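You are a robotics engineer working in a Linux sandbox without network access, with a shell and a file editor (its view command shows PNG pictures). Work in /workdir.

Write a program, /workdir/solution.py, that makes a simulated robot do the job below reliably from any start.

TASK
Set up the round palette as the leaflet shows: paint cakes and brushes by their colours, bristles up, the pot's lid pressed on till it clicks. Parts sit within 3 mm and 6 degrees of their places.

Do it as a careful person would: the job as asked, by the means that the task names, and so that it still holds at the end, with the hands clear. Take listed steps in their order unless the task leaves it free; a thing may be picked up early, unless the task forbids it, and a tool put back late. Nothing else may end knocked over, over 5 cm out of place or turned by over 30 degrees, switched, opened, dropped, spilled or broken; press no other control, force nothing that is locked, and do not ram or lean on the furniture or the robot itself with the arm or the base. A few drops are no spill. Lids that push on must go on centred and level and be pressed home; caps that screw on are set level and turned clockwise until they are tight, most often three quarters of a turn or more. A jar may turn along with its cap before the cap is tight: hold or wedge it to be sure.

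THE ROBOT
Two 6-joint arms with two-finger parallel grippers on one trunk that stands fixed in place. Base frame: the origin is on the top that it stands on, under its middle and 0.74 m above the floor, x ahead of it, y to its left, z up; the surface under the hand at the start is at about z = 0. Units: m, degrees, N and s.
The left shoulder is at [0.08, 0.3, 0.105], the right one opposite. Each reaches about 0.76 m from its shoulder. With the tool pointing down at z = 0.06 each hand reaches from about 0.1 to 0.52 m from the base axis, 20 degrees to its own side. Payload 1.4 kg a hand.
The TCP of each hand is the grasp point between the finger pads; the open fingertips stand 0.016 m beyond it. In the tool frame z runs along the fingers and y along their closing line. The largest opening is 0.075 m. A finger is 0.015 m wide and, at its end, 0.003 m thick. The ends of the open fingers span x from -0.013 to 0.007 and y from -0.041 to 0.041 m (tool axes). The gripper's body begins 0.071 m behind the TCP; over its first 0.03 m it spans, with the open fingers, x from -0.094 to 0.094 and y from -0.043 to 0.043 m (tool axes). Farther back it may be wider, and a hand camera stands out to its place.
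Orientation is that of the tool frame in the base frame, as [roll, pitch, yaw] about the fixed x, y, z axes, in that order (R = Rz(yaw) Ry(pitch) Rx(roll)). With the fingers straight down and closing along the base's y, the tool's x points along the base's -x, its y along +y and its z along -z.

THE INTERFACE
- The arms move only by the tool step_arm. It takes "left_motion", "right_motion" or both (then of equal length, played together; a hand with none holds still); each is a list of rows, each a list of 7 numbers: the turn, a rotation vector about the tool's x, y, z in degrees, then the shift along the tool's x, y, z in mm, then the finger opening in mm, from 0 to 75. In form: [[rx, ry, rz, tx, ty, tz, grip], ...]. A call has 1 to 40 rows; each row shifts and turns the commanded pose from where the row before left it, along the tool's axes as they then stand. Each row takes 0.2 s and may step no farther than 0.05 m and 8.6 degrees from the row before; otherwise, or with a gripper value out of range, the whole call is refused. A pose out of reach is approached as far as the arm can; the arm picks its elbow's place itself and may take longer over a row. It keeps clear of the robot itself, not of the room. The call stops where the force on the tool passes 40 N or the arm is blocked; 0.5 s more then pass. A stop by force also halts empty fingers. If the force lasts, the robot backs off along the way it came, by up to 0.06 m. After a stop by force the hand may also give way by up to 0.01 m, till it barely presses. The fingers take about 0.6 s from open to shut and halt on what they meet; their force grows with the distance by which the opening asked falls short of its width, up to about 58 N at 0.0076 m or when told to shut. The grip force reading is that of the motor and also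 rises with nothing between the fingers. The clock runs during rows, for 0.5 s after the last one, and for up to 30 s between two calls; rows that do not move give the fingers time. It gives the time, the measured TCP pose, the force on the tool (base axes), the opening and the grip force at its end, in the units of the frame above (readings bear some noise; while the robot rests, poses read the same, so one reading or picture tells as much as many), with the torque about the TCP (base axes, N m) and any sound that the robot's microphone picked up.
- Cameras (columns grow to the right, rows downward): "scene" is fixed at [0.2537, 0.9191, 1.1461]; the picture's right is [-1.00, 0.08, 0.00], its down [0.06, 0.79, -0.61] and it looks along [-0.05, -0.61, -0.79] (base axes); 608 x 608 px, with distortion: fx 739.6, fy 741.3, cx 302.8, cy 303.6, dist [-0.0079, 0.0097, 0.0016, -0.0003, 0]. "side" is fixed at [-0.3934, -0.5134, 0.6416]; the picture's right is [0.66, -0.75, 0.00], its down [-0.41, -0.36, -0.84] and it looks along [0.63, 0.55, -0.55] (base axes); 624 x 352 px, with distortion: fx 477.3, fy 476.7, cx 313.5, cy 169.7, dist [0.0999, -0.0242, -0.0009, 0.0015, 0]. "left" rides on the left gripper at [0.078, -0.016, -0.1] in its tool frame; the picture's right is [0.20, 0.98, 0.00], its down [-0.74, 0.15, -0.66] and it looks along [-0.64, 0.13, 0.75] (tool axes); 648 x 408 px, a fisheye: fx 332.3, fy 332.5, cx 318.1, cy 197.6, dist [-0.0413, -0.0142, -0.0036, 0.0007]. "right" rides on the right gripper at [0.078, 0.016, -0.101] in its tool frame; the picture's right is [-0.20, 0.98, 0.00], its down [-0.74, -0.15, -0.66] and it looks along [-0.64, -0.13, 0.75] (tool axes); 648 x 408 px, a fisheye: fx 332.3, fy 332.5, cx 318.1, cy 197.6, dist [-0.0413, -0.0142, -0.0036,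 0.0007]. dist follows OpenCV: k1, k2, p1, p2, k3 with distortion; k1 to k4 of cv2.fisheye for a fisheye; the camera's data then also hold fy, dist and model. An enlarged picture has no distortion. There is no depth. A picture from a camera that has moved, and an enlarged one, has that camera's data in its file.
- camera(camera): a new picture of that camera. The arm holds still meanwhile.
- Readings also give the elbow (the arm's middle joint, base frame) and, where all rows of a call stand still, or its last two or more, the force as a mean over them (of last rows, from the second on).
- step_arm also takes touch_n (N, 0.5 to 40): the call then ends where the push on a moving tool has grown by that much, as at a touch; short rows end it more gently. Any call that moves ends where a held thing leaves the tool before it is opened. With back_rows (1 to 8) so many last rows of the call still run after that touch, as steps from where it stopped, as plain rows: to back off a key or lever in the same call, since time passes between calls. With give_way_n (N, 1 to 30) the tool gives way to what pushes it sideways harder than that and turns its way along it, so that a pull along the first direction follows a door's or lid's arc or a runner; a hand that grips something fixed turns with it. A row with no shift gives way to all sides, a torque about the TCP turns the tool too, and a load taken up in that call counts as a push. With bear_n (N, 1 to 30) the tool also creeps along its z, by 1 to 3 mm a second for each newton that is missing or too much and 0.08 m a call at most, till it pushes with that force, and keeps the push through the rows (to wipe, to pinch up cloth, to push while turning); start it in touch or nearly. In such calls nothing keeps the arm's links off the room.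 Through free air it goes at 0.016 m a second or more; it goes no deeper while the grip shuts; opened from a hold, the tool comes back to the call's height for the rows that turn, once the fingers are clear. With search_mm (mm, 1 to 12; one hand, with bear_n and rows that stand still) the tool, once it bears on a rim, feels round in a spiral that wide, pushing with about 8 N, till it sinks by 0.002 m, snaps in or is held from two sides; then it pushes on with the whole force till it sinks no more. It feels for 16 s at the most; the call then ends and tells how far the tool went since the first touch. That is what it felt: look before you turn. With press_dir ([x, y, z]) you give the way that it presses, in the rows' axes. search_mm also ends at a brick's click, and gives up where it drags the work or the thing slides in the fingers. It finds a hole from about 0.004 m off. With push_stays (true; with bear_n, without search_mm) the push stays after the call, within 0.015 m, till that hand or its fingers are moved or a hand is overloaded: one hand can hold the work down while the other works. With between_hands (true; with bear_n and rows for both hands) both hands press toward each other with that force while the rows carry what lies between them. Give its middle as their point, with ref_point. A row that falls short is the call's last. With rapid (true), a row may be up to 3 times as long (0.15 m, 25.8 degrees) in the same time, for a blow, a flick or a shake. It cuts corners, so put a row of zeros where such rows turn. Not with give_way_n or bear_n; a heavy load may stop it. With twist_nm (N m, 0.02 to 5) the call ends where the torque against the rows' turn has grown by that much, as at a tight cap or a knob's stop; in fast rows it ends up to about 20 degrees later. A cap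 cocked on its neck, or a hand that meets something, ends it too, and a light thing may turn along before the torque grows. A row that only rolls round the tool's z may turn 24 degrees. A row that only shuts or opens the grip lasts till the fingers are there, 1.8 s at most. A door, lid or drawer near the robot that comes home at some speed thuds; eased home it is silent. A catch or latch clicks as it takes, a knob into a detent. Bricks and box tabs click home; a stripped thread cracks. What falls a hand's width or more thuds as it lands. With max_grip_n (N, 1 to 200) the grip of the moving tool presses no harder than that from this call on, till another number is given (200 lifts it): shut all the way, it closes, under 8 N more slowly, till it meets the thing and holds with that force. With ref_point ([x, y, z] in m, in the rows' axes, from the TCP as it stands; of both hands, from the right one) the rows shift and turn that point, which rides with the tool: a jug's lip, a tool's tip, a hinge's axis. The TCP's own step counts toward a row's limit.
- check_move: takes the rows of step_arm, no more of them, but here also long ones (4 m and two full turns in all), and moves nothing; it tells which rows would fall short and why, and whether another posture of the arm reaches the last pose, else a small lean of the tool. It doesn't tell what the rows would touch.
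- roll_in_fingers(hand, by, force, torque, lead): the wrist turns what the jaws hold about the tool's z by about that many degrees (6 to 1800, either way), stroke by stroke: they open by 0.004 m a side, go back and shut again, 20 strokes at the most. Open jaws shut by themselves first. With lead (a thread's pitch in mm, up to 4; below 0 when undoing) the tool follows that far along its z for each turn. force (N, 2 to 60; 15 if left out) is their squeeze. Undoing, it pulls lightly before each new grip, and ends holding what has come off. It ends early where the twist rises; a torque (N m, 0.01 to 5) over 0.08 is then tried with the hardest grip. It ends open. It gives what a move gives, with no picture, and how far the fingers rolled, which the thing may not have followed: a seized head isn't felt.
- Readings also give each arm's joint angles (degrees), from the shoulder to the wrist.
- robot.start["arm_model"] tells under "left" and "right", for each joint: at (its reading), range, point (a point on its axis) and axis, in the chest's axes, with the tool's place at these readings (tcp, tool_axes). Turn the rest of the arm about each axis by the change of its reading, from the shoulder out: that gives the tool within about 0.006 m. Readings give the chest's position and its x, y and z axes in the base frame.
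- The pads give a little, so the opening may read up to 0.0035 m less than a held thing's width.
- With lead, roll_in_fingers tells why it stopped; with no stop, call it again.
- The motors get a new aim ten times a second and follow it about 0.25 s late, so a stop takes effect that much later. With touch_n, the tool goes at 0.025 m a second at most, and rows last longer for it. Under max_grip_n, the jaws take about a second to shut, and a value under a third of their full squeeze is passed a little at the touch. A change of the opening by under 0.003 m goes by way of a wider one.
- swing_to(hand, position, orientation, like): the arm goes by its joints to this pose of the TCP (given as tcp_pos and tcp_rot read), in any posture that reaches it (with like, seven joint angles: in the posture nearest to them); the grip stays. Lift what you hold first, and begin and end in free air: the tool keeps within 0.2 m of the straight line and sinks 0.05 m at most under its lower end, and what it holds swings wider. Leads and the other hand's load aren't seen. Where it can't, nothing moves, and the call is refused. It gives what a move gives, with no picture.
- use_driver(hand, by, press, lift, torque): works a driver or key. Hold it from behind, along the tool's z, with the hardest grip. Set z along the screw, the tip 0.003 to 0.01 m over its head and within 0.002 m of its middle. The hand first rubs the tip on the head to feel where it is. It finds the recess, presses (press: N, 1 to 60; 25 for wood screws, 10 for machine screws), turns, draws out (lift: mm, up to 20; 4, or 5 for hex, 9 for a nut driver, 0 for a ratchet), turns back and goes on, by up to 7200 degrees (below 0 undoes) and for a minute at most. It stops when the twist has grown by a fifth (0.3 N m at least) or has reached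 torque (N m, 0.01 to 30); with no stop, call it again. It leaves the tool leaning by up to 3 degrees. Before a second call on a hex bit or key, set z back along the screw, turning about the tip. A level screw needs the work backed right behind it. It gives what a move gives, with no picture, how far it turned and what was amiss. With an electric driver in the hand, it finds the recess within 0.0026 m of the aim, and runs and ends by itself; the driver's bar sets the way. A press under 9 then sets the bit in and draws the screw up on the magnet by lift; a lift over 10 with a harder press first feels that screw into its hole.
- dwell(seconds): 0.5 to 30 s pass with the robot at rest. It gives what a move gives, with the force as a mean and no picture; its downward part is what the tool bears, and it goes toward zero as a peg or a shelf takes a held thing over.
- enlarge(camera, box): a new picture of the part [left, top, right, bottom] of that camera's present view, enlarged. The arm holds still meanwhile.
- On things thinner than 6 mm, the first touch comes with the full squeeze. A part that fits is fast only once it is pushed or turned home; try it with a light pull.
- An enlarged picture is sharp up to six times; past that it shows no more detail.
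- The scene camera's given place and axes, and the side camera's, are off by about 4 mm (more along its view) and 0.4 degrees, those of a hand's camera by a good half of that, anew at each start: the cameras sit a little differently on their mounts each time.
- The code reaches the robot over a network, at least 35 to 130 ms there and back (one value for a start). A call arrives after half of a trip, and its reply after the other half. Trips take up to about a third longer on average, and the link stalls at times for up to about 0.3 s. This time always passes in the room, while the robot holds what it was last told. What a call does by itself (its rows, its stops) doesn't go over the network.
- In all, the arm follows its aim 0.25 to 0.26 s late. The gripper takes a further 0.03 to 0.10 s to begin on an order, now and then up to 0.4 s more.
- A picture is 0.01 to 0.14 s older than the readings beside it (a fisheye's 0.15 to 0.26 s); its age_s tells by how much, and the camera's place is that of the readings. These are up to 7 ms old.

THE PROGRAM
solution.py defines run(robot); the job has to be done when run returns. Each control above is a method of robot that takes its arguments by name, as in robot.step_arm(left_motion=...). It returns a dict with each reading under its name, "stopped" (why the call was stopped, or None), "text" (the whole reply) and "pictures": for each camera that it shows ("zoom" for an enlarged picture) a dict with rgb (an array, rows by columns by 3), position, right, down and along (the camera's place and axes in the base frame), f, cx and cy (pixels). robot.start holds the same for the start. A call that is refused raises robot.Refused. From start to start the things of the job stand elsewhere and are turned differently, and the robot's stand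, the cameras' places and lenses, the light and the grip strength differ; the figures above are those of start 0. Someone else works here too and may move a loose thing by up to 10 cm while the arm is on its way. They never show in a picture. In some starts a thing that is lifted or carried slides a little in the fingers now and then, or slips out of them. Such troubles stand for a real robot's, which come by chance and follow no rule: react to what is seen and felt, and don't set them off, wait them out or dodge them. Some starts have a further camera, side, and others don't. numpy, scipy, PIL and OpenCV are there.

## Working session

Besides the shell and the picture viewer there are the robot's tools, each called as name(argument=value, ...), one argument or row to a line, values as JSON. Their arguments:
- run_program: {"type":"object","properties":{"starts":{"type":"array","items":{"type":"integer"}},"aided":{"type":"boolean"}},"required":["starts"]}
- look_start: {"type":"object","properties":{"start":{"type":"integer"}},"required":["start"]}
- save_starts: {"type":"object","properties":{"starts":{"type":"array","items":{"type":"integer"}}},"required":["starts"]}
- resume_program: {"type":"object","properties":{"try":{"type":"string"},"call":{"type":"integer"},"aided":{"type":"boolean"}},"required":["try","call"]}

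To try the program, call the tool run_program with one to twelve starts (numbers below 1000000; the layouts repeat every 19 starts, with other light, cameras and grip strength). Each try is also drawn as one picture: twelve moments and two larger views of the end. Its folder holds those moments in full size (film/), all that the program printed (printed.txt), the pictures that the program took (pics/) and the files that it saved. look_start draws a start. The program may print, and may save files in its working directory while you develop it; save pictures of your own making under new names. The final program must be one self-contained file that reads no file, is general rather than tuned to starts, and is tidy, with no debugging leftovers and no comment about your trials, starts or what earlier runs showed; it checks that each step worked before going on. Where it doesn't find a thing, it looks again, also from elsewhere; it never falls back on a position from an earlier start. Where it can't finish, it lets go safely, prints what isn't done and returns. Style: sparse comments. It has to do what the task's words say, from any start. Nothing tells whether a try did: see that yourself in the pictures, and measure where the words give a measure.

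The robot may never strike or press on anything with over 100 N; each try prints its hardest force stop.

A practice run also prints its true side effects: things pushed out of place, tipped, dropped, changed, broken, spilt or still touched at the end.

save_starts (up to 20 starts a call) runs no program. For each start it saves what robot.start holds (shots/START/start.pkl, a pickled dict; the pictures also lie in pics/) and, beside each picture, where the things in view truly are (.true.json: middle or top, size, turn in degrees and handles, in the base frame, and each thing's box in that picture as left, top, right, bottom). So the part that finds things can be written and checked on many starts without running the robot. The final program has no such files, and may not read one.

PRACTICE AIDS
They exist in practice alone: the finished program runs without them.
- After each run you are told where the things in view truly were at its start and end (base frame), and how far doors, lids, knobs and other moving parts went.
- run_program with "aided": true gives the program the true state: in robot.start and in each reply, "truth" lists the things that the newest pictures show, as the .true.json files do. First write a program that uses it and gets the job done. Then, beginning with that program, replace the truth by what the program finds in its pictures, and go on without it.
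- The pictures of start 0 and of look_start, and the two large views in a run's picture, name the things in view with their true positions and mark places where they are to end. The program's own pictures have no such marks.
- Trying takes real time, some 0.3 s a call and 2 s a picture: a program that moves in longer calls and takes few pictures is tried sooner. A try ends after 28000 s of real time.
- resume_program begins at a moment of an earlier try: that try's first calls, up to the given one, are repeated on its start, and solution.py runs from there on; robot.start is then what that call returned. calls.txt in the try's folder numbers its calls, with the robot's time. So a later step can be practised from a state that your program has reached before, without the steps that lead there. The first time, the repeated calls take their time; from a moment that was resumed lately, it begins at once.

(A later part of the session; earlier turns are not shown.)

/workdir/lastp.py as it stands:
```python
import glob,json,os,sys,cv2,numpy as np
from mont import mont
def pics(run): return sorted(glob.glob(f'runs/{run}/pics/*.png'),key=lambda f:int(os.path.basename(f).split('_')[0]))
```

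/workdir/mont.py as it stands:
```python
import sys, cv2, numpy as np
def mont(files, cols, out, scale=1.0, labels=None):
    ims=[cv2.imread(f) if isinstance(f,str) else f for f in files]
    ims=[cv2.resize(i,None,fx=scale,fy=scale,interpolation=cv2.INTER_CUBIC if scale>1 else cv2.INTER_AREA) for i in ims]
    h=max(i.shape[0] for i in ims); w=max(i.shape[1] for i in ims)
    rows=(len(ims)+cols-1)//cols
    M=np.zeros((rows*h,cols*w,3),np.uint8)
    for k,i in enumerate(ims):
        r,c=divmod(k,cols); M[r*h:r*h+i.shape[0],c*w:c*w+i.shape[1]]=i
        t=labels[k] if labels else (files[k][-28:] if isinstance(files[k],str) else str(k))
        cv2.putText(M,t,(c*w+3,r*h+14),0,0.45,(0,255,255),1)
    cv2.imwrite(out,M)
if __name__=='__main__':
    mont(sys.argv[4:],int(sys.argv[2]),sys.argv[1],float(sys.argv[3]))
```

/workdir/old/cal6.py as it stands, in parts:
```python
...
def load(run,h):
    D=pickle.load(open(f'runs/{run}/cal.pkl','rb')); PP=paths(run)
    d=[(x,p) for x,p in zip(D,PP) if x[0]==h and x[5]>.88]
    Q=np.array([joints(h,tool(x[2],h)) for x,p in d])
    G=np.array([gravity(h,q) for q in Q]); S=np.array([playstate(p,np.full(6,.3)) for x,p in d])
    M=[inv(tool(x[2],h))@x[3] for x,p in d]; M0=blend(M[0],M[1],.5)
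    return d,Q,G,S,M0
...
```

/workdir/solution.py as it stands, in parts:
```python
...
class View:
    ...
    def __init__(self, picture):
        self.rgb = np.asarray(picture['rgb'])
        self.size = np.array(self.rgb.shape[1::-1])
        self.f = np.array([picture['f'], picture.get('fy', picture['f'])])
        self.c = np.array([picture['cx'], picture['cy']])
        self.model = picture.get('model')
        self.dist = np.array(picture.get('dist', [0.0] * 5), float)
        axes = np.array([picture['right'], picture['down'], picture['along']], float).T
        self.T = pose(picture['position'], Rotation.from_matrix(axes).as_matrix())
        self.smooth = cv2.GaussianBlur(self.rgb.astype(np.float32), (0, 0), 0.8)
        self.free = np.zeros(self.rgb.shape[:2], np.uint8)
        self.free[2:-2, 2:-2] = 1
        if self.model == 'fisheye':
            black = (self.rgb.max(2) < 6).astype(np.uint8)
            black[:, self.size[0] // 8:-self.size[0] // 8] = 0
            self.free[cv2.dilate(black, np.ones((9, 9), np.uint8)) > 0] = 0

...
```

View /workdir/v/b.png

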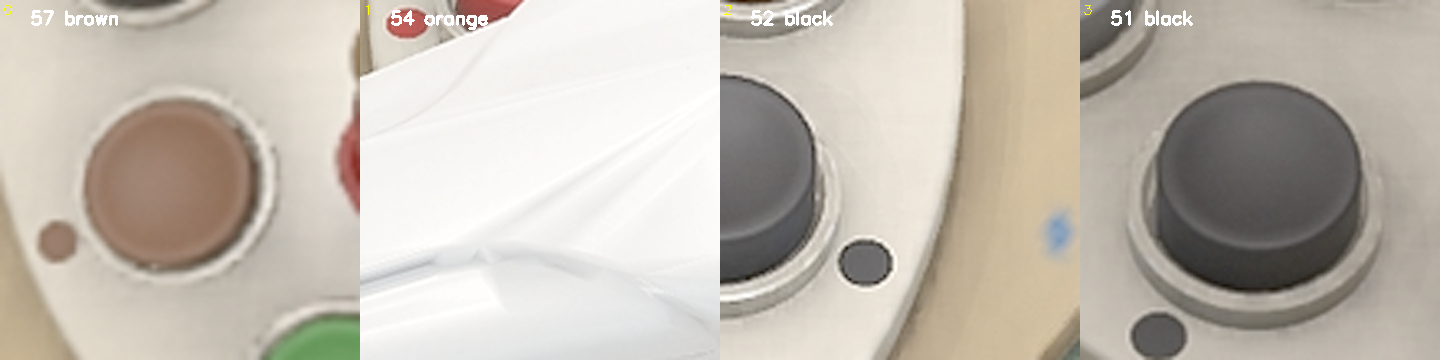

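View /workdir/v/a.png

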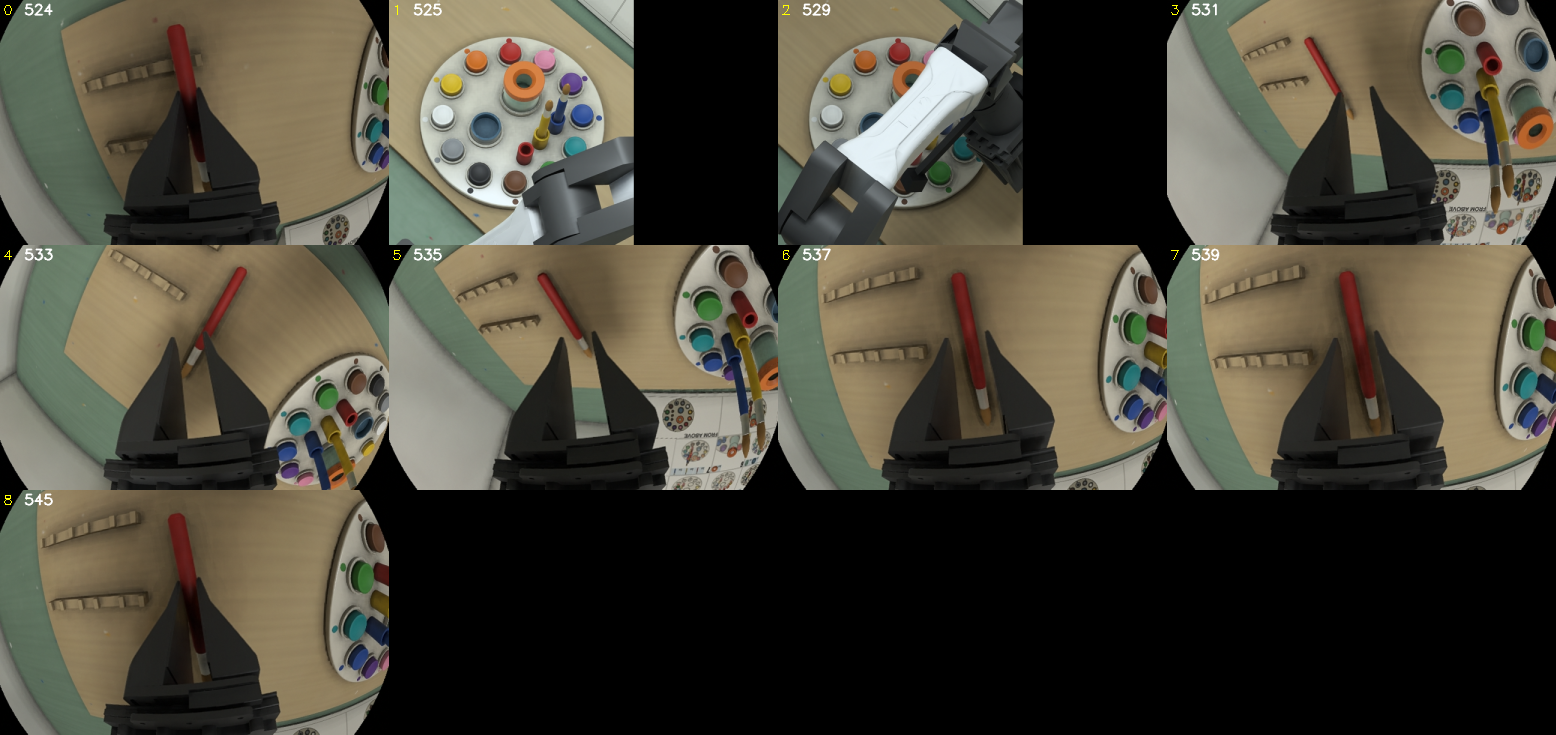

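run_program(
  starts=[61,62,63,64,65,66,67,68,69,70,71,72],
  aided=false,
)

```text
start 61: the program ran to its end; ended at 1150 s after 632 calls; force stops 0; side effects: none; picture: runs/019_start61/film.png
truly, at the start (base frame, m): paint cake middle [0.295, -0.343, 0.02], turned -90.0 degrees; paint cake middle [0.192, -0.326, 0.02], turned 26.0 degrees; paint cake middle [0.226, -0.278, 0.02], turned -90.0 degrees; paint cake middle [0.154, 0.338, 0.015], turned -92.0 degrees; paint cake middle [0.247, 0.285, 0.02], turned 165.0 degrees; paint cake middle [0.139, 0.079, 0.008], turned -179.0 degrees; paint cake middle [0.328, 0.162, 0.02], turned -123.0 degrees; paint cake middle [0.291, -0.293, 0.02], turned 100.0 degrees; paint cake middle [0.142, 0.17, 0.008], turned 104.0 degrees; paint cake middle [0.149, 0.264, 0.008], turned -42.0 degrees; paint cake middle [0.318, 0.108, 0.02], turned -114.0 degrees; paint cake middle [0.297, 0.228, 0.02], turned -90.0 degrees; round brush middle [0.287, -0.452, 0.028], turned -90.0 degrees; round brush middle [0.287, -0.498, 0.028], turned -90.0 degrees; round brush middle [0.287, -0.406, 0.028], turned -90.0 degrees; rinsing pot middle [0.407, 0.128, 0.04], turned -90.0 degrees
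truly, at the end (base frame, m): paint cake middle [0.292, 0.002, 0.032], turned 140.0 degrees; paint cake middle [0.343, 0.002, 0.032], turned -133.0 degrees; paint cake middle [0.386, -0.023, 0.032], turned -10.0 degrees; paint cake middle [0.412, -0.066, 0.032], turned 138.0 degrees; paint cake middle [0.412, -0.117, 0.032], turned 174.0 degrees; paint cake middle [0.386, -0.161, 0.032], turned -159.0 degrees; paint cake middle [0.342, -0.187, 0.032], turned -93.0 degrees; paint cake middle [0.291, -0.186, 0.032], turned 89.0 degrees; paint cake middle [0.248, -0.161, 0.032], turned 22.0 degrees; paint cake middle [0.222, -0.118, 0.032], turned 118.0 degrees; paint cake middle [0.222, -0.067, 0.032], turned -124.0 degrees; paint cake middle [0.248, -0.022, 0.032], turned 69.0 degrees; round brush middle [0.349, -0.144, 0.099], turned -8.0 degrees; round brush middle [0.317, -0.145, 0.099], turned -7.0 degrees; round brush middle [0.285, -0.144, 0.099], turned -100.0 degrees; rinsing pot middle [0.35, -0.078, 0.052], turned -132.0 degrees
The palette is set up.

start 62: the program ran to its end; ended at 1058 s after 597 calls; force stops 0; side effects: none; picture: runs/019_start62/film.png
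truly, at the start (base frame, m): paint cake middle [0.337, -0.438, 0.02], turned 89.0 degrees; paint cake middle [0.153, -0.436, 0.015], turned -96.0 degrees; paint cake middle [0.259, -0.377, 0.02], turned 105.0 degrees; paint cake middle [0.223, 0.226, 0.02], turned 72.0 degrees; paint cake middle [0.282, 0.234, 0.02], turned -67.0 degrees; paint cake middle [0.186, -0.02, 0.02], turned -162.0 degrees; paint cake middle [0.286, 0.059, 0.02], turned -146.0 degrees; paint cake middle [0.313, -0.378, 0.02], turned -93.0 degrees; paint cake middle [0.219, 0.084, 0.02], turned 85.0 degrees; paint cake middle [0.225, 0.129, 0.02], turned -90.0 degrees; paint cake middle [0.307, -0.029, 0.02], turned -90.0 degrees; paint cake middle [0.277, 0.178, 0.02], turned 132.0 degrees; round brush middle [0.287, -0.552, 0.028], turned -90.0 degrees; round brush middle [0.287, -0.598, 0.028], turned -90.0 degrees; round brush middle [0.287, -0.506, 0.028], turned -90.0 degrees; rinsing pot middle [0.45, 0.021, 0.04], turned -153.0 degrees
truly, at the end (base frame, m): paint cake middle [0.291, -0.097, 0.032], turned -161.0 degrees; paint cake middle [0.342, -0.098, 0.032], turned -52.0 degrees; paint cake middle [0.386, -0.123, 0.032], turned -164.0 degrees; paint cake middle [0.411, -0.166, 0.032], turned 32.0 degrees; paint cake middle [0.411, -0.218, 0.032], turned -177.0 degrees; paint cake middle [0.386, -0.261, 0.032], turned -132.0 degrees; paint cake middle [0.343, -0.286, 0.032], turned -36.0 degrees; paint cake middle [0.292, -0.287, 0.032], turned -118.0 degrees; paint cake middle [0.247, -0.261, 0.032], turned -145.0 degrees; paint cake middle [0.222, -0.218, 0.032], turned -90.0 degrees; paint cake middle [0.222, -0.167, 0.032], turned -170.0 degrees; paint cake middle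 [0.247, -0.123, 0.032], turned 132.0 degrees; round brush middle [0.349, -0.243, 0.099], turned -16.0 degrees; round brush middle [0.317, -0.245, 0.099], turned -21.0 degrees; round brush middle [0.285, -0.244, 0.099], turned -109.0 degrees; rinsing pot middle [0.35, -0.178, 0.052], turned -153.0 degrees
green cake: it has been moved
The palette is set up.

start 63: the program ran to its end; ended at 945 s after 506 calls; force stops 0; side effects: none; picture: runs/019_start63/film.png
truly, at the start (base frame, m): paint cake middle [0.295, -0.343, 0.02], turned -90.0 degrees; paint cake middle [0.229, -0.343, 0.02], turned -90.0 degrees; paint cake middle [0.2, -0.295, 0.02], turned 72.0 degrees; paint cake middle [0.208, 0.271, 0.02], turned -128.0 degrees; paint cake middle [0.307, 0.345, 0.02], turned -137.0 degrees; paint cake middle [0.128, 0.067, 0.008], turned -98.0 degrees; paint cake middle [0.32, 0.167, 0.02], turned -141.0 degrees; paint cake middle [0.345, -0.313, 0.02], turned 2.0 degrees; paint cake middle [0.148, 0.196, 0.008], turned -92.0 degrees; paint cake middle [0.131, 0.247, 0.008], turned -101.0 degrees; paint cake middle [0.296, 0.095, 0.02], turned -90.0 degrees; paint cake middle [0.297, 0.228, 0.02], turned -90.0 degrees; round brush middle [0.287, -0.452, 0.028], turned -90.0 degrees; round brush middle [0.287, -0.498, 0.028], turned -90.0 degrees; round brush middle [0.287, -0.406, 0.028], turned -90.0 degrees; rinsing pot middle [0.378, 0.083, 0.04], turned -101.0 degrees
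truly, at the end (base frame, m): paint cake middle [0.292, 0.003, 0.032], turned 11.0 degrees; paint cake middle [0.343, 0.002, 0.032], turned 141.0 degrees; paint cake middle [0.387, -0.023, 0.032], turned -98.0 degrees; paint cake middle [0.412, -0.067, 0.032], turned 152.0 degrees; paint cake middle [0.411, -0.117, 0.032], turned -147.0 degrees; paint cake middle [0.386, -0.161, 0.032], turned -78.0 degrees; paint cake middle [0.342, -0.187, 0.032], turned -100.0 degrees; paint cake middle [0.291, -0.186, 0.032], turned -168.0 degrees; paint cake middle [0.247, -0.161, 0.032], turned -21.0 degrees; paint cake middle [0.223, -0.117, 0.032], turned 68.0 degrees; paint cake middle [0.223, -0.066, 0.032], turned -100.0 degrees; paint cake middle [0.248, -0.023, 0.032], turned 60.0 degrees; round brush middle [0.349, -0.144, 0.099], turned -6.0 degrees; round brush middle [0.317, -0.144, 0.099], turned 3.0 degrees; round brush middle [0.285, -0.143, 0.099], turned -94.0 degrees; rinsing pot middle [0.349, -0.077, 0.052], turned 100.0 degrees
The palette is set up.

start 64: the program ran to its end; ended at 1090 s after 573 calls; force stops 0; side effects: none; picture: runs/019_start64/film.png
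truly, at the start (base frame, m): paint cake middle [0.295, -0.343, 0.02], turned -90.0 degrees; paint cake middle [0.163, -0.308, 0.015], turned 32.0 degrees; paint cake middle [0.226, -0.278, 0.02], turned -90.0 degrees; paint cake middle [0.228, 0.294, 0.02], turned -90.0 degrees; paint cake middle [0.249, 0.381, 0.008], turned -53.0 degrees; paint cake middle [0.226, 0.094, 0.02], turned -90.0 degrees; paint cake middle [0.294, 0.163, 0.02], turned -90.0 degrees; paint cake middle [0.329, -0.271, 0.02], turned -4.0 degrees; paint cake middle [0.229, 0.16, 0.02], turned -90.0 degrees; paint cake middle [0.176, 0.219, 0.02], turned -78.0 degrees; paint cake middle [0.282, 0.081, 0.02], turned 105.0 degrees; paint cake middle [0.297, 0.228, 0.02], turned -90.0 degrees; round brush middle [0.287, -0.452, 0.028], turned -90.0 degrees; round brush middle [0.287, -0.498, 0.028], turned -90.0 degrees; round brush middle [0.287, -0.406, 0.028], turned -90.0 degrees; rinsing pot middle [0.486, 0.178, 0.04], turned -35.0 degrees
truly, at the end (base frame, m): paint cake middle [0.292, 0.003, 0.032], turned -20.0 degrees; paint cake middle [0.343, 0.002, 0.032], turned 15.0 degrees; paint cake middle [0.386, -0.023, 0.032], turned -19.0 degrees; paint cake middle [0.411, -0.067, 0.032], turned -170.0 degrees; paint cake middle [0.412, -0.117, 0.032], turned -93.0 degrees; paint cake middle [0.386, -0.161, 0.032], turned 100.0 degrees; paint cake middle [0.342, -0.186, 0.032], turned 30.0 degrees; paint cake middle [0.292, -0.186, 0.032], turned 6.0 degrees; paint cake middle [0.247, -0.162, 0.032], turned -140.0 degrees; paint cake middle [0.222, -0.118, 0.032], turned 102.0 degrees; paint cake middle [0.223, -0.067, 0.032], turned -95.0 degrees; paint cake middle [0.248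, -0.023, 0.032], turned 49.0 degrees; round brush middle [0.349, -0.144, 0.099], turned -20.0 degrees; round brush middle [0.316, -0.145, 0.099], turned -29.0 degrees; round brush middle [0.284, -0.144, 0.099], turned -88.0 degrees; rinsing pot middle [0.349, -0.078, 0.052], turned -65.0 degrees
The palette is set up.

start 65: the program ran to its end; ended at 995 s after 556 calls; force stops 0; side effects: none; picture: runs/019_start65/film.png
truly, at the start (base frame, m): paint cake middle [0.307, -0.423, 0.02], turned 101.0 degrees; paint cake middle [0.162, -0.423, 0.015], turned 168.0 degrees; paint cake middle [0.149, -0.319, 0.008], turned 151.0 degrees; paint cake middle [0.186, 0.2, 0.02], turned -151.0 degrees; paint cake middle [0.264, 0.265, 0.015], turned -3.0 degrees; paint cake middle [0.222, 0.015, 0.02], turned -64.0 degrees; paint cake middle [0.251, 0.063, 0.02], turned -91.0 degrees; paint cake middle [0.284, -0.357, 0.02], turned 28.0 degrees; paint cake middle [0.126, 0.099, 0.008], turned -74.0 degrees; paint cake middle [0.128, 0.155, 0.008], turned -173.0 degrees; paint cake middle [0.296, -0.005, 0.02], turned -90.0 degrees; paint cake middle [0.316, 0.15, 0.02], turned 139.0 degrees; round brush middle [0.287, -0.552, 0.028], turned -90.0 degrees; round brush middle [0.287, -0.598, 0.028], turned -90.0 degrees; round brush middle [0.287, -0.506, 0.028], turned -90.0 degrees; rinsing pot middle [0.407, 0.028, 0.04], turned -90.0 degrees
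truly, at the end (base frame, m): paint cake middle [0.292, -0.097, 0.032], turned -170.0 degrees; paint cake middle [0.342, -0.098, 0.032], turned -58.0 degrees; paint cake middle [0.387, -0.123, 0.032], turned -30.0 degrees; paint cake middle [0.411, -0.166, 0.032], turned 138.0 degrees; paint cake middle [0.412, -0.218, 0.032], turned 116.0 degrees; paint cake middle [0.386, -0.261, 0.032], turned 135.0 degrees; paint cake middle [0.342, -0.287, 0.032], turned -151.0 degrees; paint cake middle [0.292, -0.287, 0.032], turned 8.0 degrees; paint cake middle [0.247, -0.261, 0.032], turned -114.0 degrees; paint cake middle [0.222, -0.218, 0.032], turned 87.0 degrees; paint cake middle [0.222, -0.167, 0.032], turned 179.0 degrees; paint cake middle [0.247, -0.122, 0.032], turned 109.0 degrees; round brush middle [0.349, -0.244, 0.099], turned -30.0 degrees; round brush middle [0.317, -0.244, 0.099], turned -32.0 degrees; round brush middle [0.284, -0.244, 0.099], turned -115.0 degrees; rinsing pot middle [0.35, -0.178, 0.052], turned -90.0 degrees
red cake: the fingers did not get round it
The palette is set up.

start 66: the program ran to its end; ended at 1012 s after 556 calls; force stops 0; side effects: none; picture: runs/019_start66/film.png
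truly, at the start (base frame, m): paint cake middle [0.307, -0.126, 0.02], turned -30.0 degrees; paint cake middle [0.16, -0.182, 0.014], turned -92.0 degrees; paint cake middle [0.163, -0.105, 0.015], turned 146.0 degrees; paint cake middle [0.204, 0.475, 0.02], turned -71.0 degrees; paint cake middle [0.373, 0.445, 0.02], turned 21.0 degrees; paint cake middle [0.24, 0.291, 0.02], turned 8.0 degrees; paint cake middle [0.294, 0.363, 0.02], turned -90.0 degrees; paint cake middle [0.297, -0.077, 0.02], turned -90.0 degrees; paint cake middle [0.206, 0.342, 0.02], turned 76.0 degrees; paint cake middle [0.161, 0.425, 0.014], turned 102.0 degrees; paint cake middle [0.296, 0.295, 0.02], turned -90.0 degrees; paint cake middle [0.314, 0.427, 0.02], turned 127.0 degrees; round brush middle [0.287, -0.252, 0.028], turned -90.0 degrees; round brush middle [0.287, -0.298, 0.028], turned -90.0 degrees; round brush middle [0.287, -0.206, 0.028], turned -90.0 degrees; rinsing pot middle [0.471, 0.318, 0.04], turned 77.0 degrees
truly, at the end (base frame, m): paint cake middle [0.291, 0.202, 0.032], turned 40.0 degrees; paint cake middle [0.342, 0.203, 0.032], turned -150.0 degrees; paint cake middle [0.386, 0.177, 0.032], turned -126.0 degrees; paint cake middle [0.411, 0.133, 0.032], turned -164.0 degrees; paint cake middle [0.412, 0.083, 0.032], turned -99.0 degrees; paint cake middle [0.386, 0.039, 0.032], turned -1.0 degrees; paint cake middle [0.343, 0.014, 0.032], turned 49.0 degrees; paint cake middle [0.291, 0.014, 0.032], turned 120.0 degrees; paint cake middle [0.248, 0.039, 0.032], turned -135.0 degrees; paint cake middle [0.222, 0.083, 0.032], turned -5.0 degrees; paint cake middle [0.223, 0.134, 0.032], turned 120.0 degrees; paint cake middle [0.248, 0.178, 0.032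], turned 67.0 degrees; round brush middle [0.349, 0.056, 0.099], turned -12.0 degrees; round brush middle [0.317, 0.056, 0.099], turned -78.0 degrees; round brush middle [0.285, 0.056, 0.099], turned -78.0 degrees; rinsing pot middle [0.349, 0.121, 0.052], turned 38.0 degrees
pink cake: it has been moved
orange cake: no clear way
The palette is set up.

start 67: the program ran to its end; ended at 884 s after 504 calls; force stops 0; side effects: none; picture: runs/019_start67/film.png
truly, at the start (base frame, m): paint cake middle [0.329, -0.349, 0.02], turned -119.0 degrees; paint cake middle [0.199, -0.371, 0.02], turned 5.0 degrees; paint cake middle [0.241, -0.256, 0.02], turned 100.0 degrees; paint cake middle [0.188, 0.32, 0.02], turned 162.0 degrees; paint cake middle [0.27, 0.332, 0.02], turned 59.0 degrees; paint cake middle [0.137, 0.077, 0.008], turned -115.0 degrees; paint cake middle [0.31, 0.143, 0.02], turned 65.0 degrees; paint cake middle [0.297, -0.277, 0.02], turned -90.0 degrees; paint cake middle [0.238, 0.114, 0.02], turned -111.0 degrees; paint cake middle [0.228, 0.211, 0.02], turned 83.0 degrees; paint cake middle [0.315, 0.07, 0.02], turned -104.0 degrees; paint cake middle [0.314, 0.233, 0.02], turned -59.0 degrees; round brush middle [0.287, -0.452, 0.028], turned -90.0 degrees; round brush middle [0.287, -0.498, 0.028], turned -90.0 degrees; round brush middle [0.287, -0.406, 0.028], turned -90.0 degrees; rinsing pot middle [0.407, 0.128, 0.04], turned -90.0 degrees
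truly, at the end (base frame, m): paint cake middle [0.292, 0.002, 0.032], turned -49.0 degrees; paint cake middle [0.343, 0.002, 0.032], turned -154.0 degrees; paint cake middle [0.386, -0.023, 0.032], turned -89.0 degrees; paint cake middle [0.412, -0.066, 0.032], turned -58.0 degrees; paint cake middle [0.412, -0.118, 0.032], turned 61.0 degrees; paint cake middle [0.386, -0.161, 0.032], turned -156.0 degrees; paint cake middle [0.342, -0.186, 0.032], turned 96.0 degrees; paint cake middle [0.292, -0.186, 0.032], turned -90.0 degrees; paint cake middle [0.248, -0.161, 0.032], turned -121.0 degrees; paint cake middle [0.222, -0.117, 0.032], turned -107.0 degrees; paint cake middle [0.222, -0.067, 0.032], turned -163.0 degrees; paint cake middle [0.248, -0.023, 0.032], turned 62.0 degrees; round brush middle [0.349, -0.145, 0.099], turned -2.0 degrees; round brush middle [0.317, -0.144, 0.099], turned -1.0 degrees; round brush middle [0.286, -0.144, 0.099], turned -90.0 degrees; rinsing pot middle [0.349, -0.077, 0.052], turned -110.0 degrees
The palette is set up.

start 68: the program ran to its end; ended at 1082 s after 607 calls; force stops 0; side effects: none; picture: runs/019_start68/film.png
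truly, at the start (base frame, m): paint cake middle [0.315, -0.47, 0.02], turned -96.0 degrees; paint cake middle [0.179, -0.375, 0.02], turned 174.0 degrees; paint cake middle [0.177, 0.265, 0.008], turned -12.0 degrees; paint cake middle [0.277, 0.266, 0.015], turned -3.0 degrees; paint cake middle [0.156, -0.015, 0.008], turned -62.0 degrees; paint cake middle [0.303, 0.044, 0.02], turned -170.0 degrees; paint cake middle [0.297, -0.377, 0.02], turned -90.0 degrees; paint cake middle [0.19, 0.057, 0.02], turned -91.0 degrees; paint cake middle [0.134, 0.088, 0.008], turned -14.0 degrees; paint cake middle [0.309, -0.021, 0.02], turned -81.0 degrees; paint cake middle [0.297, 0.128, 0.02], turned -90.0 degrees; round brush middle [0.287, -0.552, 0.028], turned -90.0 degrees; round brush middle [0.287, -0.598, 0.028], turned -90.0 degrees; round brush middle [0.287, -0.506, 0.028], turned -90.0 degrees; rinsing pot middle [0.382, 0.054, 0.04], turned -134.0 degrees; mixing dish middle [0.48, 0.149, 0.021], turned -133.0 degrees
truly, at the end (base frame, m): paint cake middle [0.292, -0.097, 0.032], turned -167.0 degrees; paint cake middle [0.343, -0.098, 0.032], turned 47.0 degrees; paint cake middle [0.386, -0.123, 0.032], turned -16.0 degrees; paint cake middle [0.412, -0.167, 0.032], turned -43.0 degrees; paint cake middle [0.411, -0.218, 0.032], turned -117.0 degrees; paint cake middle [0.386, -0.261, 0.032], turned -43.0 degrees; paint cake middle [0.343, -0.286, 0.032], turned -50.0 degrees; paint cake middle [0.292, -0.286, 0.032], turned -80.0 degrees; paint cake middle [0.248, -0.261, 0.032], turned -122.0 degrees; paint cake middle [0.222, -0.218, 0.032], turned -85.0 degrees; paint cake middle [0.222, -0.167, 0.032], turned -162.0 degrees; paint cake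 middle [0.248, -0.123, 0.032], turned -130.0 degrees; round brush middle [0.349, -0.244, 0.099], turned -26.0 degrees; round brush middle [0.317, -0.244, 0.099], turned -21.0 degrees; round brush middle [0.284, -0.244, 0.099], turned -117.0 degrees; rinsing pot middle [0.349, -0.179, 0.052], turned -165.0 degrees
pink cake: the fingers did not get round it
The palette is set up.

start 69: the program ran to its end; ended at 975 s after 510 calls; force stops 0; side effects: none; picture: runs/019_start69/film.png
truly, at the start (base frame, m): paint cake middle [0.307, -0.328, 0.02], turned -71.0 degrees; paint cake middle [0.211, -0.343, 0.02], turned -21.0 degrees; paint cake middle [0.142, -0.243, 0.008], turned 15.0 degrees; paint cake middle [0.252, 0.308, 0.02], turned 160.0 degrees; paint cake middle [0.326, 0.368, 0.008], turned 1.0 degrees; paint cake middle [0.177, 0.109, 0.02], turned 146.0 degrees; paint cake middle [0.335, 0.134, 0.02], turned -144.0 degrees; paint cake middle [0.297, -0.277, 0.02], turned -90.0 degrees; paint cake middle [0.229, 0.16, 0.02], turned -90.0 degrees; paint cake middle [0.191, 0.225, 0.02], turned 164.0 degrees; paint cake middle [0.273, 0.088, 0.02], turned -176.0 degrees; paint cake middle [0.324, 0.228, 0.02], turned 165.0 degrees; round brush middle [0.287, -0.452, 0.028], turned -90.0 degrees; round brush middle [0.287, -0.498, 0.028], turned -90.0 degrees; round brush middle [0.287, -0.406, 0.028], turned -90.0 degrees; rinsing pot middle [0.477, 0.095, 0.04], turned -164.0 degrees
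truly, at the end (base frame, m): paint cake middle [0.292, 0.002, 0.032], turned 160.0 degrees; paint cake middle [0.343, 0.003, 0.032], turned -161.0 degrees; paint cake middle [0.387, -0.023, 0.032], turned 165.0 degrees; paint cake middle [0.412, -0.067, 0.032], turned -91.0 degrees; paint cake middle [0.411, -0.117, 0.032], turned -139.0 degrees; paint cake middle [0.386, -0.161, 0.032], turned -27.0 degrees; paint cake middle [0.342, -0.186, 0.032], turned -154.0 degrees; paint cake middle [0.292, -0.186, 0.032], turned -140.0 degrees; paint cake middle [0.248, -0.161, 0.032], turned 30.0 degrees; paint cake middle [0.222, -0.117, 0.032], turned -26.0 degrees; paint cake middle [0.222, -0.066, 0.032], turned 5.0 degrees; paint cake middle [0.248, -0.022, 0.032], turned -54.0 degrees; round brush middle [0.35, -0.144, 0.099], turned -23.0 degrees; round brush middle [0.317, -0.144, 0.099], turned -17.0 degrees; round brush middle [0.285, -0.144, 0.099], turned -97.0 degrees; rinsing pot middle [0.349, -0.077, 0.052], turned 174.0 degrees
The palette is set up.

start 70: the program ran to its end; ended at 997 s after 569 calls; force stops 0; side effects: none; picture: runs/019_start70/film.png
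truly, at the start (base frame, m): paint cake middle [0.295, -0.443, 0.02], turned -90.0 degrees; paint cake middle [0.225, -0.461, 0.02], turned 164.0 degrees; paint cake middle [0.161, -0.39, 0.014], turned -46.0 degrees; paint cake middle [0.231, 0.259, 0.014], turned 38.0 degrees; paint cake middle [0.295, 0.258, 0.014], turned -59.0 degrees; paint cake middle [0.13, 0.0, 0.008], turned 42.0 degrees; paint cake middle [0.31, 0.076, 0.02], turned 149.0 degrees; paint cake middle [0.252, -0.384, 0.02], turned -22.0 degrees; paint cake middle [0.177, 0.086, 0.02], turned 45.0 degrees; paint cake middle [0.132, 0.186, 0.008], turned -9.0 degrees; paint cake middle [0.313, 0.004, 0.02], turned 30.0 degrees; paint cake middle [0.297, 0.128, 0.02], turned -90.0 degrees; round brush middle [0.287, -0.552, 0.028], turned -90.0 degrees; round brush middle [0.287, -0.598, 0.028], turned -90.0 degrees; round brush middle [0.287, -0.506, 0.028], turned -90.0 degrees; rinsing pot middle [0.38, 0.102, 0.04], turned -39.0 degrees
truly, at the end (base frame, m): paint cake middle [0.291, -0.097, 0.032], turned -20.0 degrees; paint cake middle [0.342, -0.098, 0.032], turned 4.0 degrees; paint cake middle [0.386, -0.123, 0.032], turned 76.0 degrees; paint cake middle [0.412, -0.167, 0.032], turned -78.0 degrees; paint cake middle [0.411, -0.218, 0.032], turned -97.0 degrees; paint cake middle [0.386, -0.262, 0.032], turned -18.0 degrees; paint cake middle [0.342, -0.286, 0.032], turned -81.0 degrees; paint cake middle [0.291, -0.286, 0.032], turned -43.0 degrees; paint cake middle [0.247, -0.261, 0.032], turned 15.0 degrees; paint cake middle [0.222, -0.218, 0.032], turned -59.0 degrees; paint cake middle [0.222, -0.167, 0.032], turned 140.0 degrees; paint cake middle [0.248, -0.123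, 0.032], turned -172.0 degrees; round brush middle [0.349, -0.244, 0.099], turned -29.0 degrees; round brush middle [0.317, -0.244, 0.099], turned -18.0 degrees; round brush middle [0.284, -0.244, 0.099], turned -109.0 degrees; rinsing pot middle [0.349, -0.177, 0.052], turned -52.0 degrees
pot: it has been moved
The palette is set up.

start 71: the program ran to its end; ended at 1106 s after 605 calls; force stops 0; side effects: none; picture: runs/019_start71/film.png
truly, at the start (base frame, m): paint cake middle [0.314, -0.448, 0.02], turned 142.0 degrees; paint cake middle [0.213, -0.449, 0.02], turned 48.0 degrees; paint cake middle [0.129, -0.414, 0.008], turned 139.0 degrees; paint cake middle [0.132, 0.205, 0.008], turned -15.0 degrees; paint cake middle [0.318, 0.232, 0.02], turned 175.0 degrees; paint cake middle [0.177, -0.03, 0.02], turned 179.0 degrees; paint cake middle [0.313, 0.067, 0.02], turned -91.0 degrees; paint cake middle [0.297, -0.377, 0.02], turned -90.0 degrees; paint cake middle [0.223, 0.042, 0.02], turned 120.0 degrees; paint cake middle [0.156, 0.114, 0.015], turned -89.0 degrees; paint cake middle [0.296, -0.005, 0.02], turned -90.0 degrees; paint cake middle [0.304, 0.146, 0.02], turned -180.0 degrees; round brush middle [0.287, -0.552, 0.028], turned -90.0 degrees; round brush middle [0.287, -0.598, 0.028], turned -90.0 degrees; round brush middle [0.287, -0.506, 0.028], turned -90.0 degrees; rinsing pot middle [0.399, 0.064, 0.04], turned 107.0 degrees
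truly, at the end (base frame, m): paint cake middle [0.292, -0.098, 0.032], turned -148.0 degrees; paint cake middle [0.342, -0.097, 0.032], turned -103.0 degrees; paint cake middle [0.386, -0.123, 0.032], turned -101.0 degrees; paint cake middle [0.411, -0.167, 0.032], turned -135.0 degrees; paint cake middle [0.411, -0.218, 0.032], turned -105.0 degrees; paint cake middle [0.386, -0.261, 0.032], turned -140.0 degrees; paint cake middle [0.342, -0.286, 0.032], turned 18.0 degrees; paint cake middle [0.292, -0.286, 0.032], turned -70.0 degrees; paint cake middle [0.247, -0.261, 0.032], turned 100.0 degrees; paint cake middle [0.222, -0.218, 0.032], turned 1.0 degrees; paint cake middle [0.222, -0.167, 0.032], turned -180.0 degrees; paint cake middle [0.247, -0.122, 0.032], turned 141.0 degrees; round brush middle [0.348, -0.244, 0.099], turned -20.0 degrees; round brush middle [0.317, -0.244, 0.099], turned -17.0 degrees; round brush middle [0.285, -0.243, 0.099], turned -100.0 degrees; rinsing pot middle [0.349, -0.177, 0.052], turned 98.0 degrees
The palette is set up.

start 72: the program ran to its end; ended at 992 s after 553 calls; force stops 0; side effects: none; picture: runs/019_start72/film.png
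truly, at the start (base frame, m): paint cake middle [0.295, -0.443, 0.02], turned -90.0 degrees; paint cake middle [0.229, -0.443, 0.02], turned -90.0 degrees; paint cake middle [0.226, -0.378, 0.02], turned -90.0 degrees; paint cake middle [0.163, 0.19, 0.015], turned 129.0 degrees; paint cake middle [0.308, 0.219, 0.02], turned 56.0 degrees; paint cake middle [0.189, -0.028, 0.02], turned 35.0 degrees; paint cake middle [0.245, 0.054, 0.02], turned 126.0 degrees; paint cake middle [0.344, -0.42, 0.02], turned -94.0 degrees; paint cake middle [0.178, 0.043, 0.02], turned 7.0 degrees; paint cake middle [0.182, 0.091, 0.02], turned 15.0 degrees; paint cake middle [0.339, -0.001, 0.02], turned 98.0 degrees; paint cake middle [0.254, 0.135, 0.02], turned -95.0 degrees; round brush middle [0.287, -0.552, 0.028], turned -90.0 degrees; round brush middle [0.287, -0.598, 0.028], turned -90.0 degrees; round brush middle [0.287, -0.506, 0.028], turned -90.0 degrees; rinsing pot middle [0.381, 0.058, 0.04], turned -173.0 degrees
truly, at the end (base frame, m): paint cake middle [0.292, -0.097, 0.032], turned -99.0 degrees; paint cake middle [0.342, -0.098, 0.032], turned 121.0 degrees; paint cake middle [0.386, -0.123, 0.032], turned 91.0 degrees; paint cake middle [0.412, -0.167, 0.032], turned 65.0 degrees; paint cake middle [0.412, -0.218, 0.032], turned -61.0 degrees; paint cake middle [0.386, -0.261, 0.032], turned 65.0 degrees; paint cake middle [0.343, -0.286, 0.032], turned 65.0 degrees; paint cake middle [0.292, -0.286, 0.032], turned 107.0 degrees; paint cake middle [0.247, -0.261, 0.032], turned -33.0 degrees; paint cake middle [0.222, -0.217, 0.032], turned -4.0 degrees; paint cake middle [0.222, -0.167, 0.032], turned 17.0 degrees; paint cake middle [0.248, -0.123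, 0.032], turned 115.0 degrees; round brush middle [0.349, -0.243, 0.099], turned -22.0 degrees; round brush middle [0.316, -0.244, 0.099], turned -19.0 degrees; round brush middle [0.285, -0.244, 0.099], turned -107.0 degrees; rinsing pot middle [0.349, -0.179, 0.052], turned 178.0 degrees
The palette is set up.
```

```bash
cd /workdir; python3 - <<'E'
from lastp import *
ims=[]
for f in pics('018_start54')[-3:]:
    im=cv2.imread(f); im=cv2.copyMakeBorder(im,0,max(0,608-im.shape[0]),0,max(0,648-im.shape[1]),cv2.BORDER_CONSTANT); ims.append(im)
mont(ims,3,'v/a.png',1.0)
E
```

```text
(no output)
```

View /workdir/v/a.png

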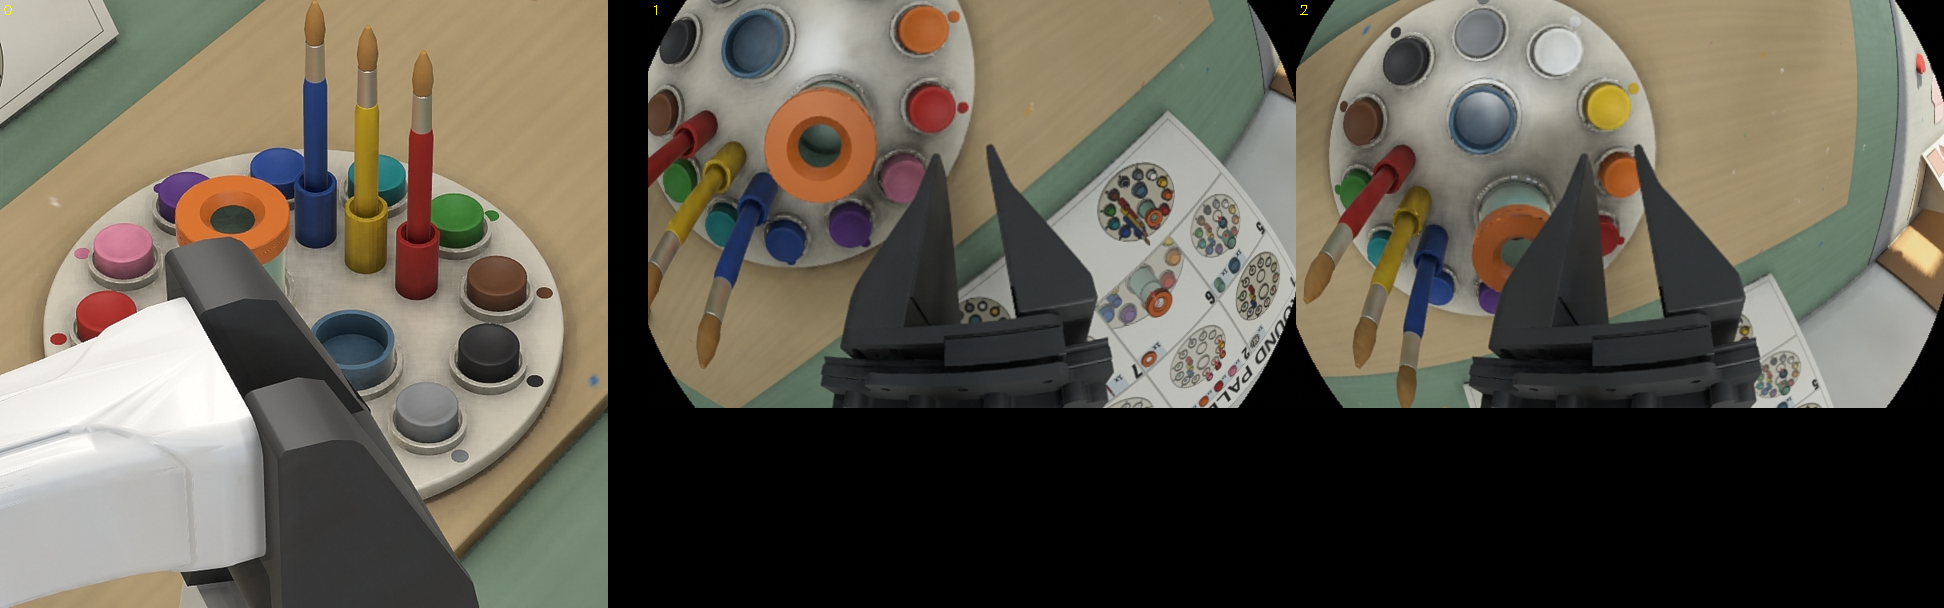

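```bash
cd /workdir; python3 - <<'E'
from lastp import *
ims=[]
for k in range(61,73):
    fs=pics(f'019_start{k}')
    # pictures of the last review: those after the last in-hand view of the red brush
    i=max(j for j,f in enumerate(fs) if 'zoom' in f and cv2.imread(f).shape[0]==648 and np.array(json.load(open(f[:-3]+'json'))['position'])[2]<.3)
    tail=fs[i+2:]
    def orange(f):
        im=cv2.imread(f).astype(int); h=cv2.cvtColor(cv2.imread(f),cv2.COLOR_BGR2HSV)
        dish=((h[...,0]>98)&(h[...,0]<108)&(h[...,1]>70)&(h[...,1]<170)).mean(); lid=((h[...,0]>8)&(h[...,0]<15)&(h[...,1]>160)).mean(); return min(dish*3,lid)*(2 if 'zoom' in f else 1)
    f=max(tail,key=orange); im=cv2.imread(f); s=420/im.shape[0]; im=cv2.resize(im,None,fx=s,fy=s,interpolation=cv2.INTER_AREA); w=im.shape[1]; im=im[:,max(0,(w-480)//2):][:,:480]
    cv2.putText(im,str(k)+' '+os.path.basename(f),(40,24),0,.6,(255,255,255),2); ims.append(np.ascontiguousarray(im))
mont(ims,4,'v/a.png',1.0)
E
cmp solution.py old/solution_019.py && cmp solution.py runs/019_start72/solution.py && echo same; grep -n "#" solution.py
```

```text
same
17:# Geometry
123:# Pictures
194:# Colours
225:# Fitting models to edges
371:# The palette, the board and the parts
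549:# The arms
557:# A finger's outline in two convex pieces: x, thickness and z in the tool frame.
832:# What the arms must keep clear of
1004:# Choosing how to move a part
1219:# Looking
1444:# Finding the parts
1697:# The job
1780:    # Looking for parts
1870:    # Handling parts
```

View /workdir/v/a.png

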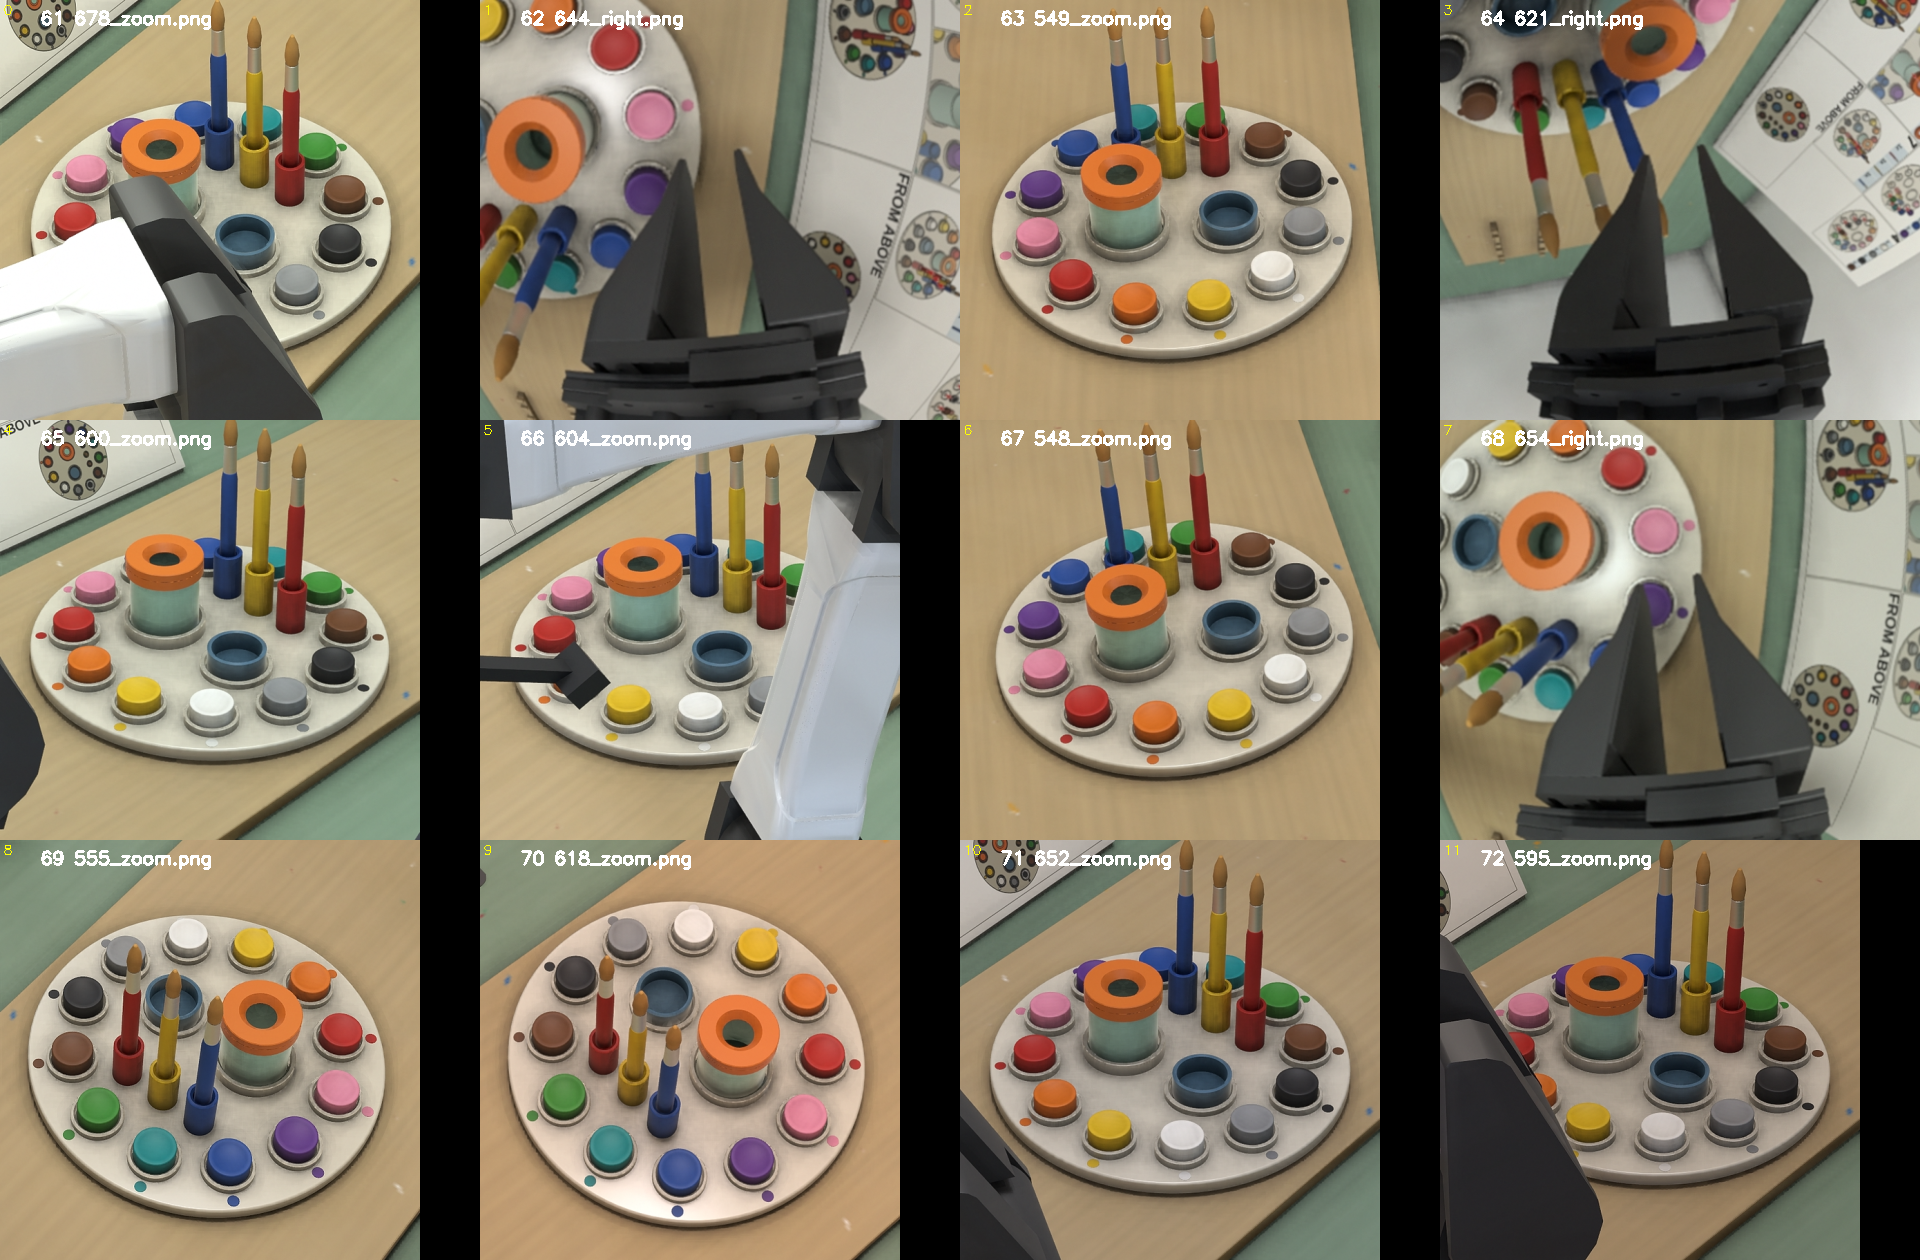

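```bash
cd /workdir; python3 - <<'E'
from lastp import *
ims=[]
for k in (62,64,68):
    for f in pics(f'019_start{k}')[-4:]:
        im=cv2.imread(f); s=290/im.shape[0]; im=cv2.resize(im,None,fx=s,fy=s,interpolation=cv2.INTER_AREA)[:,:470].copy()
        cv2.putText(im,str(k)+' '+os.path.basename(f),(40,24),0,.5,(255,255,255),2); ims.append(im)
mont(ims,4,'v/a.png',1.0)
E
cat runs/018_start*/printed.txt runs/019_start*/printed.txt | sed 's/^[a-z ]*: //' | cut -c1-60 | sort | uniq -c; grep -L ":" runs/01[89]_start*/printed.txt | wc -l
```

```text
     24 The palette is set up.
      4 it has been moved
      1 it is not where it was
      3 no clear way
      1 stopped in row 14 (right hand): the held thing left the tool
      5 the fingers did not get round it
      1 the hand would meet the arm's base
13
```

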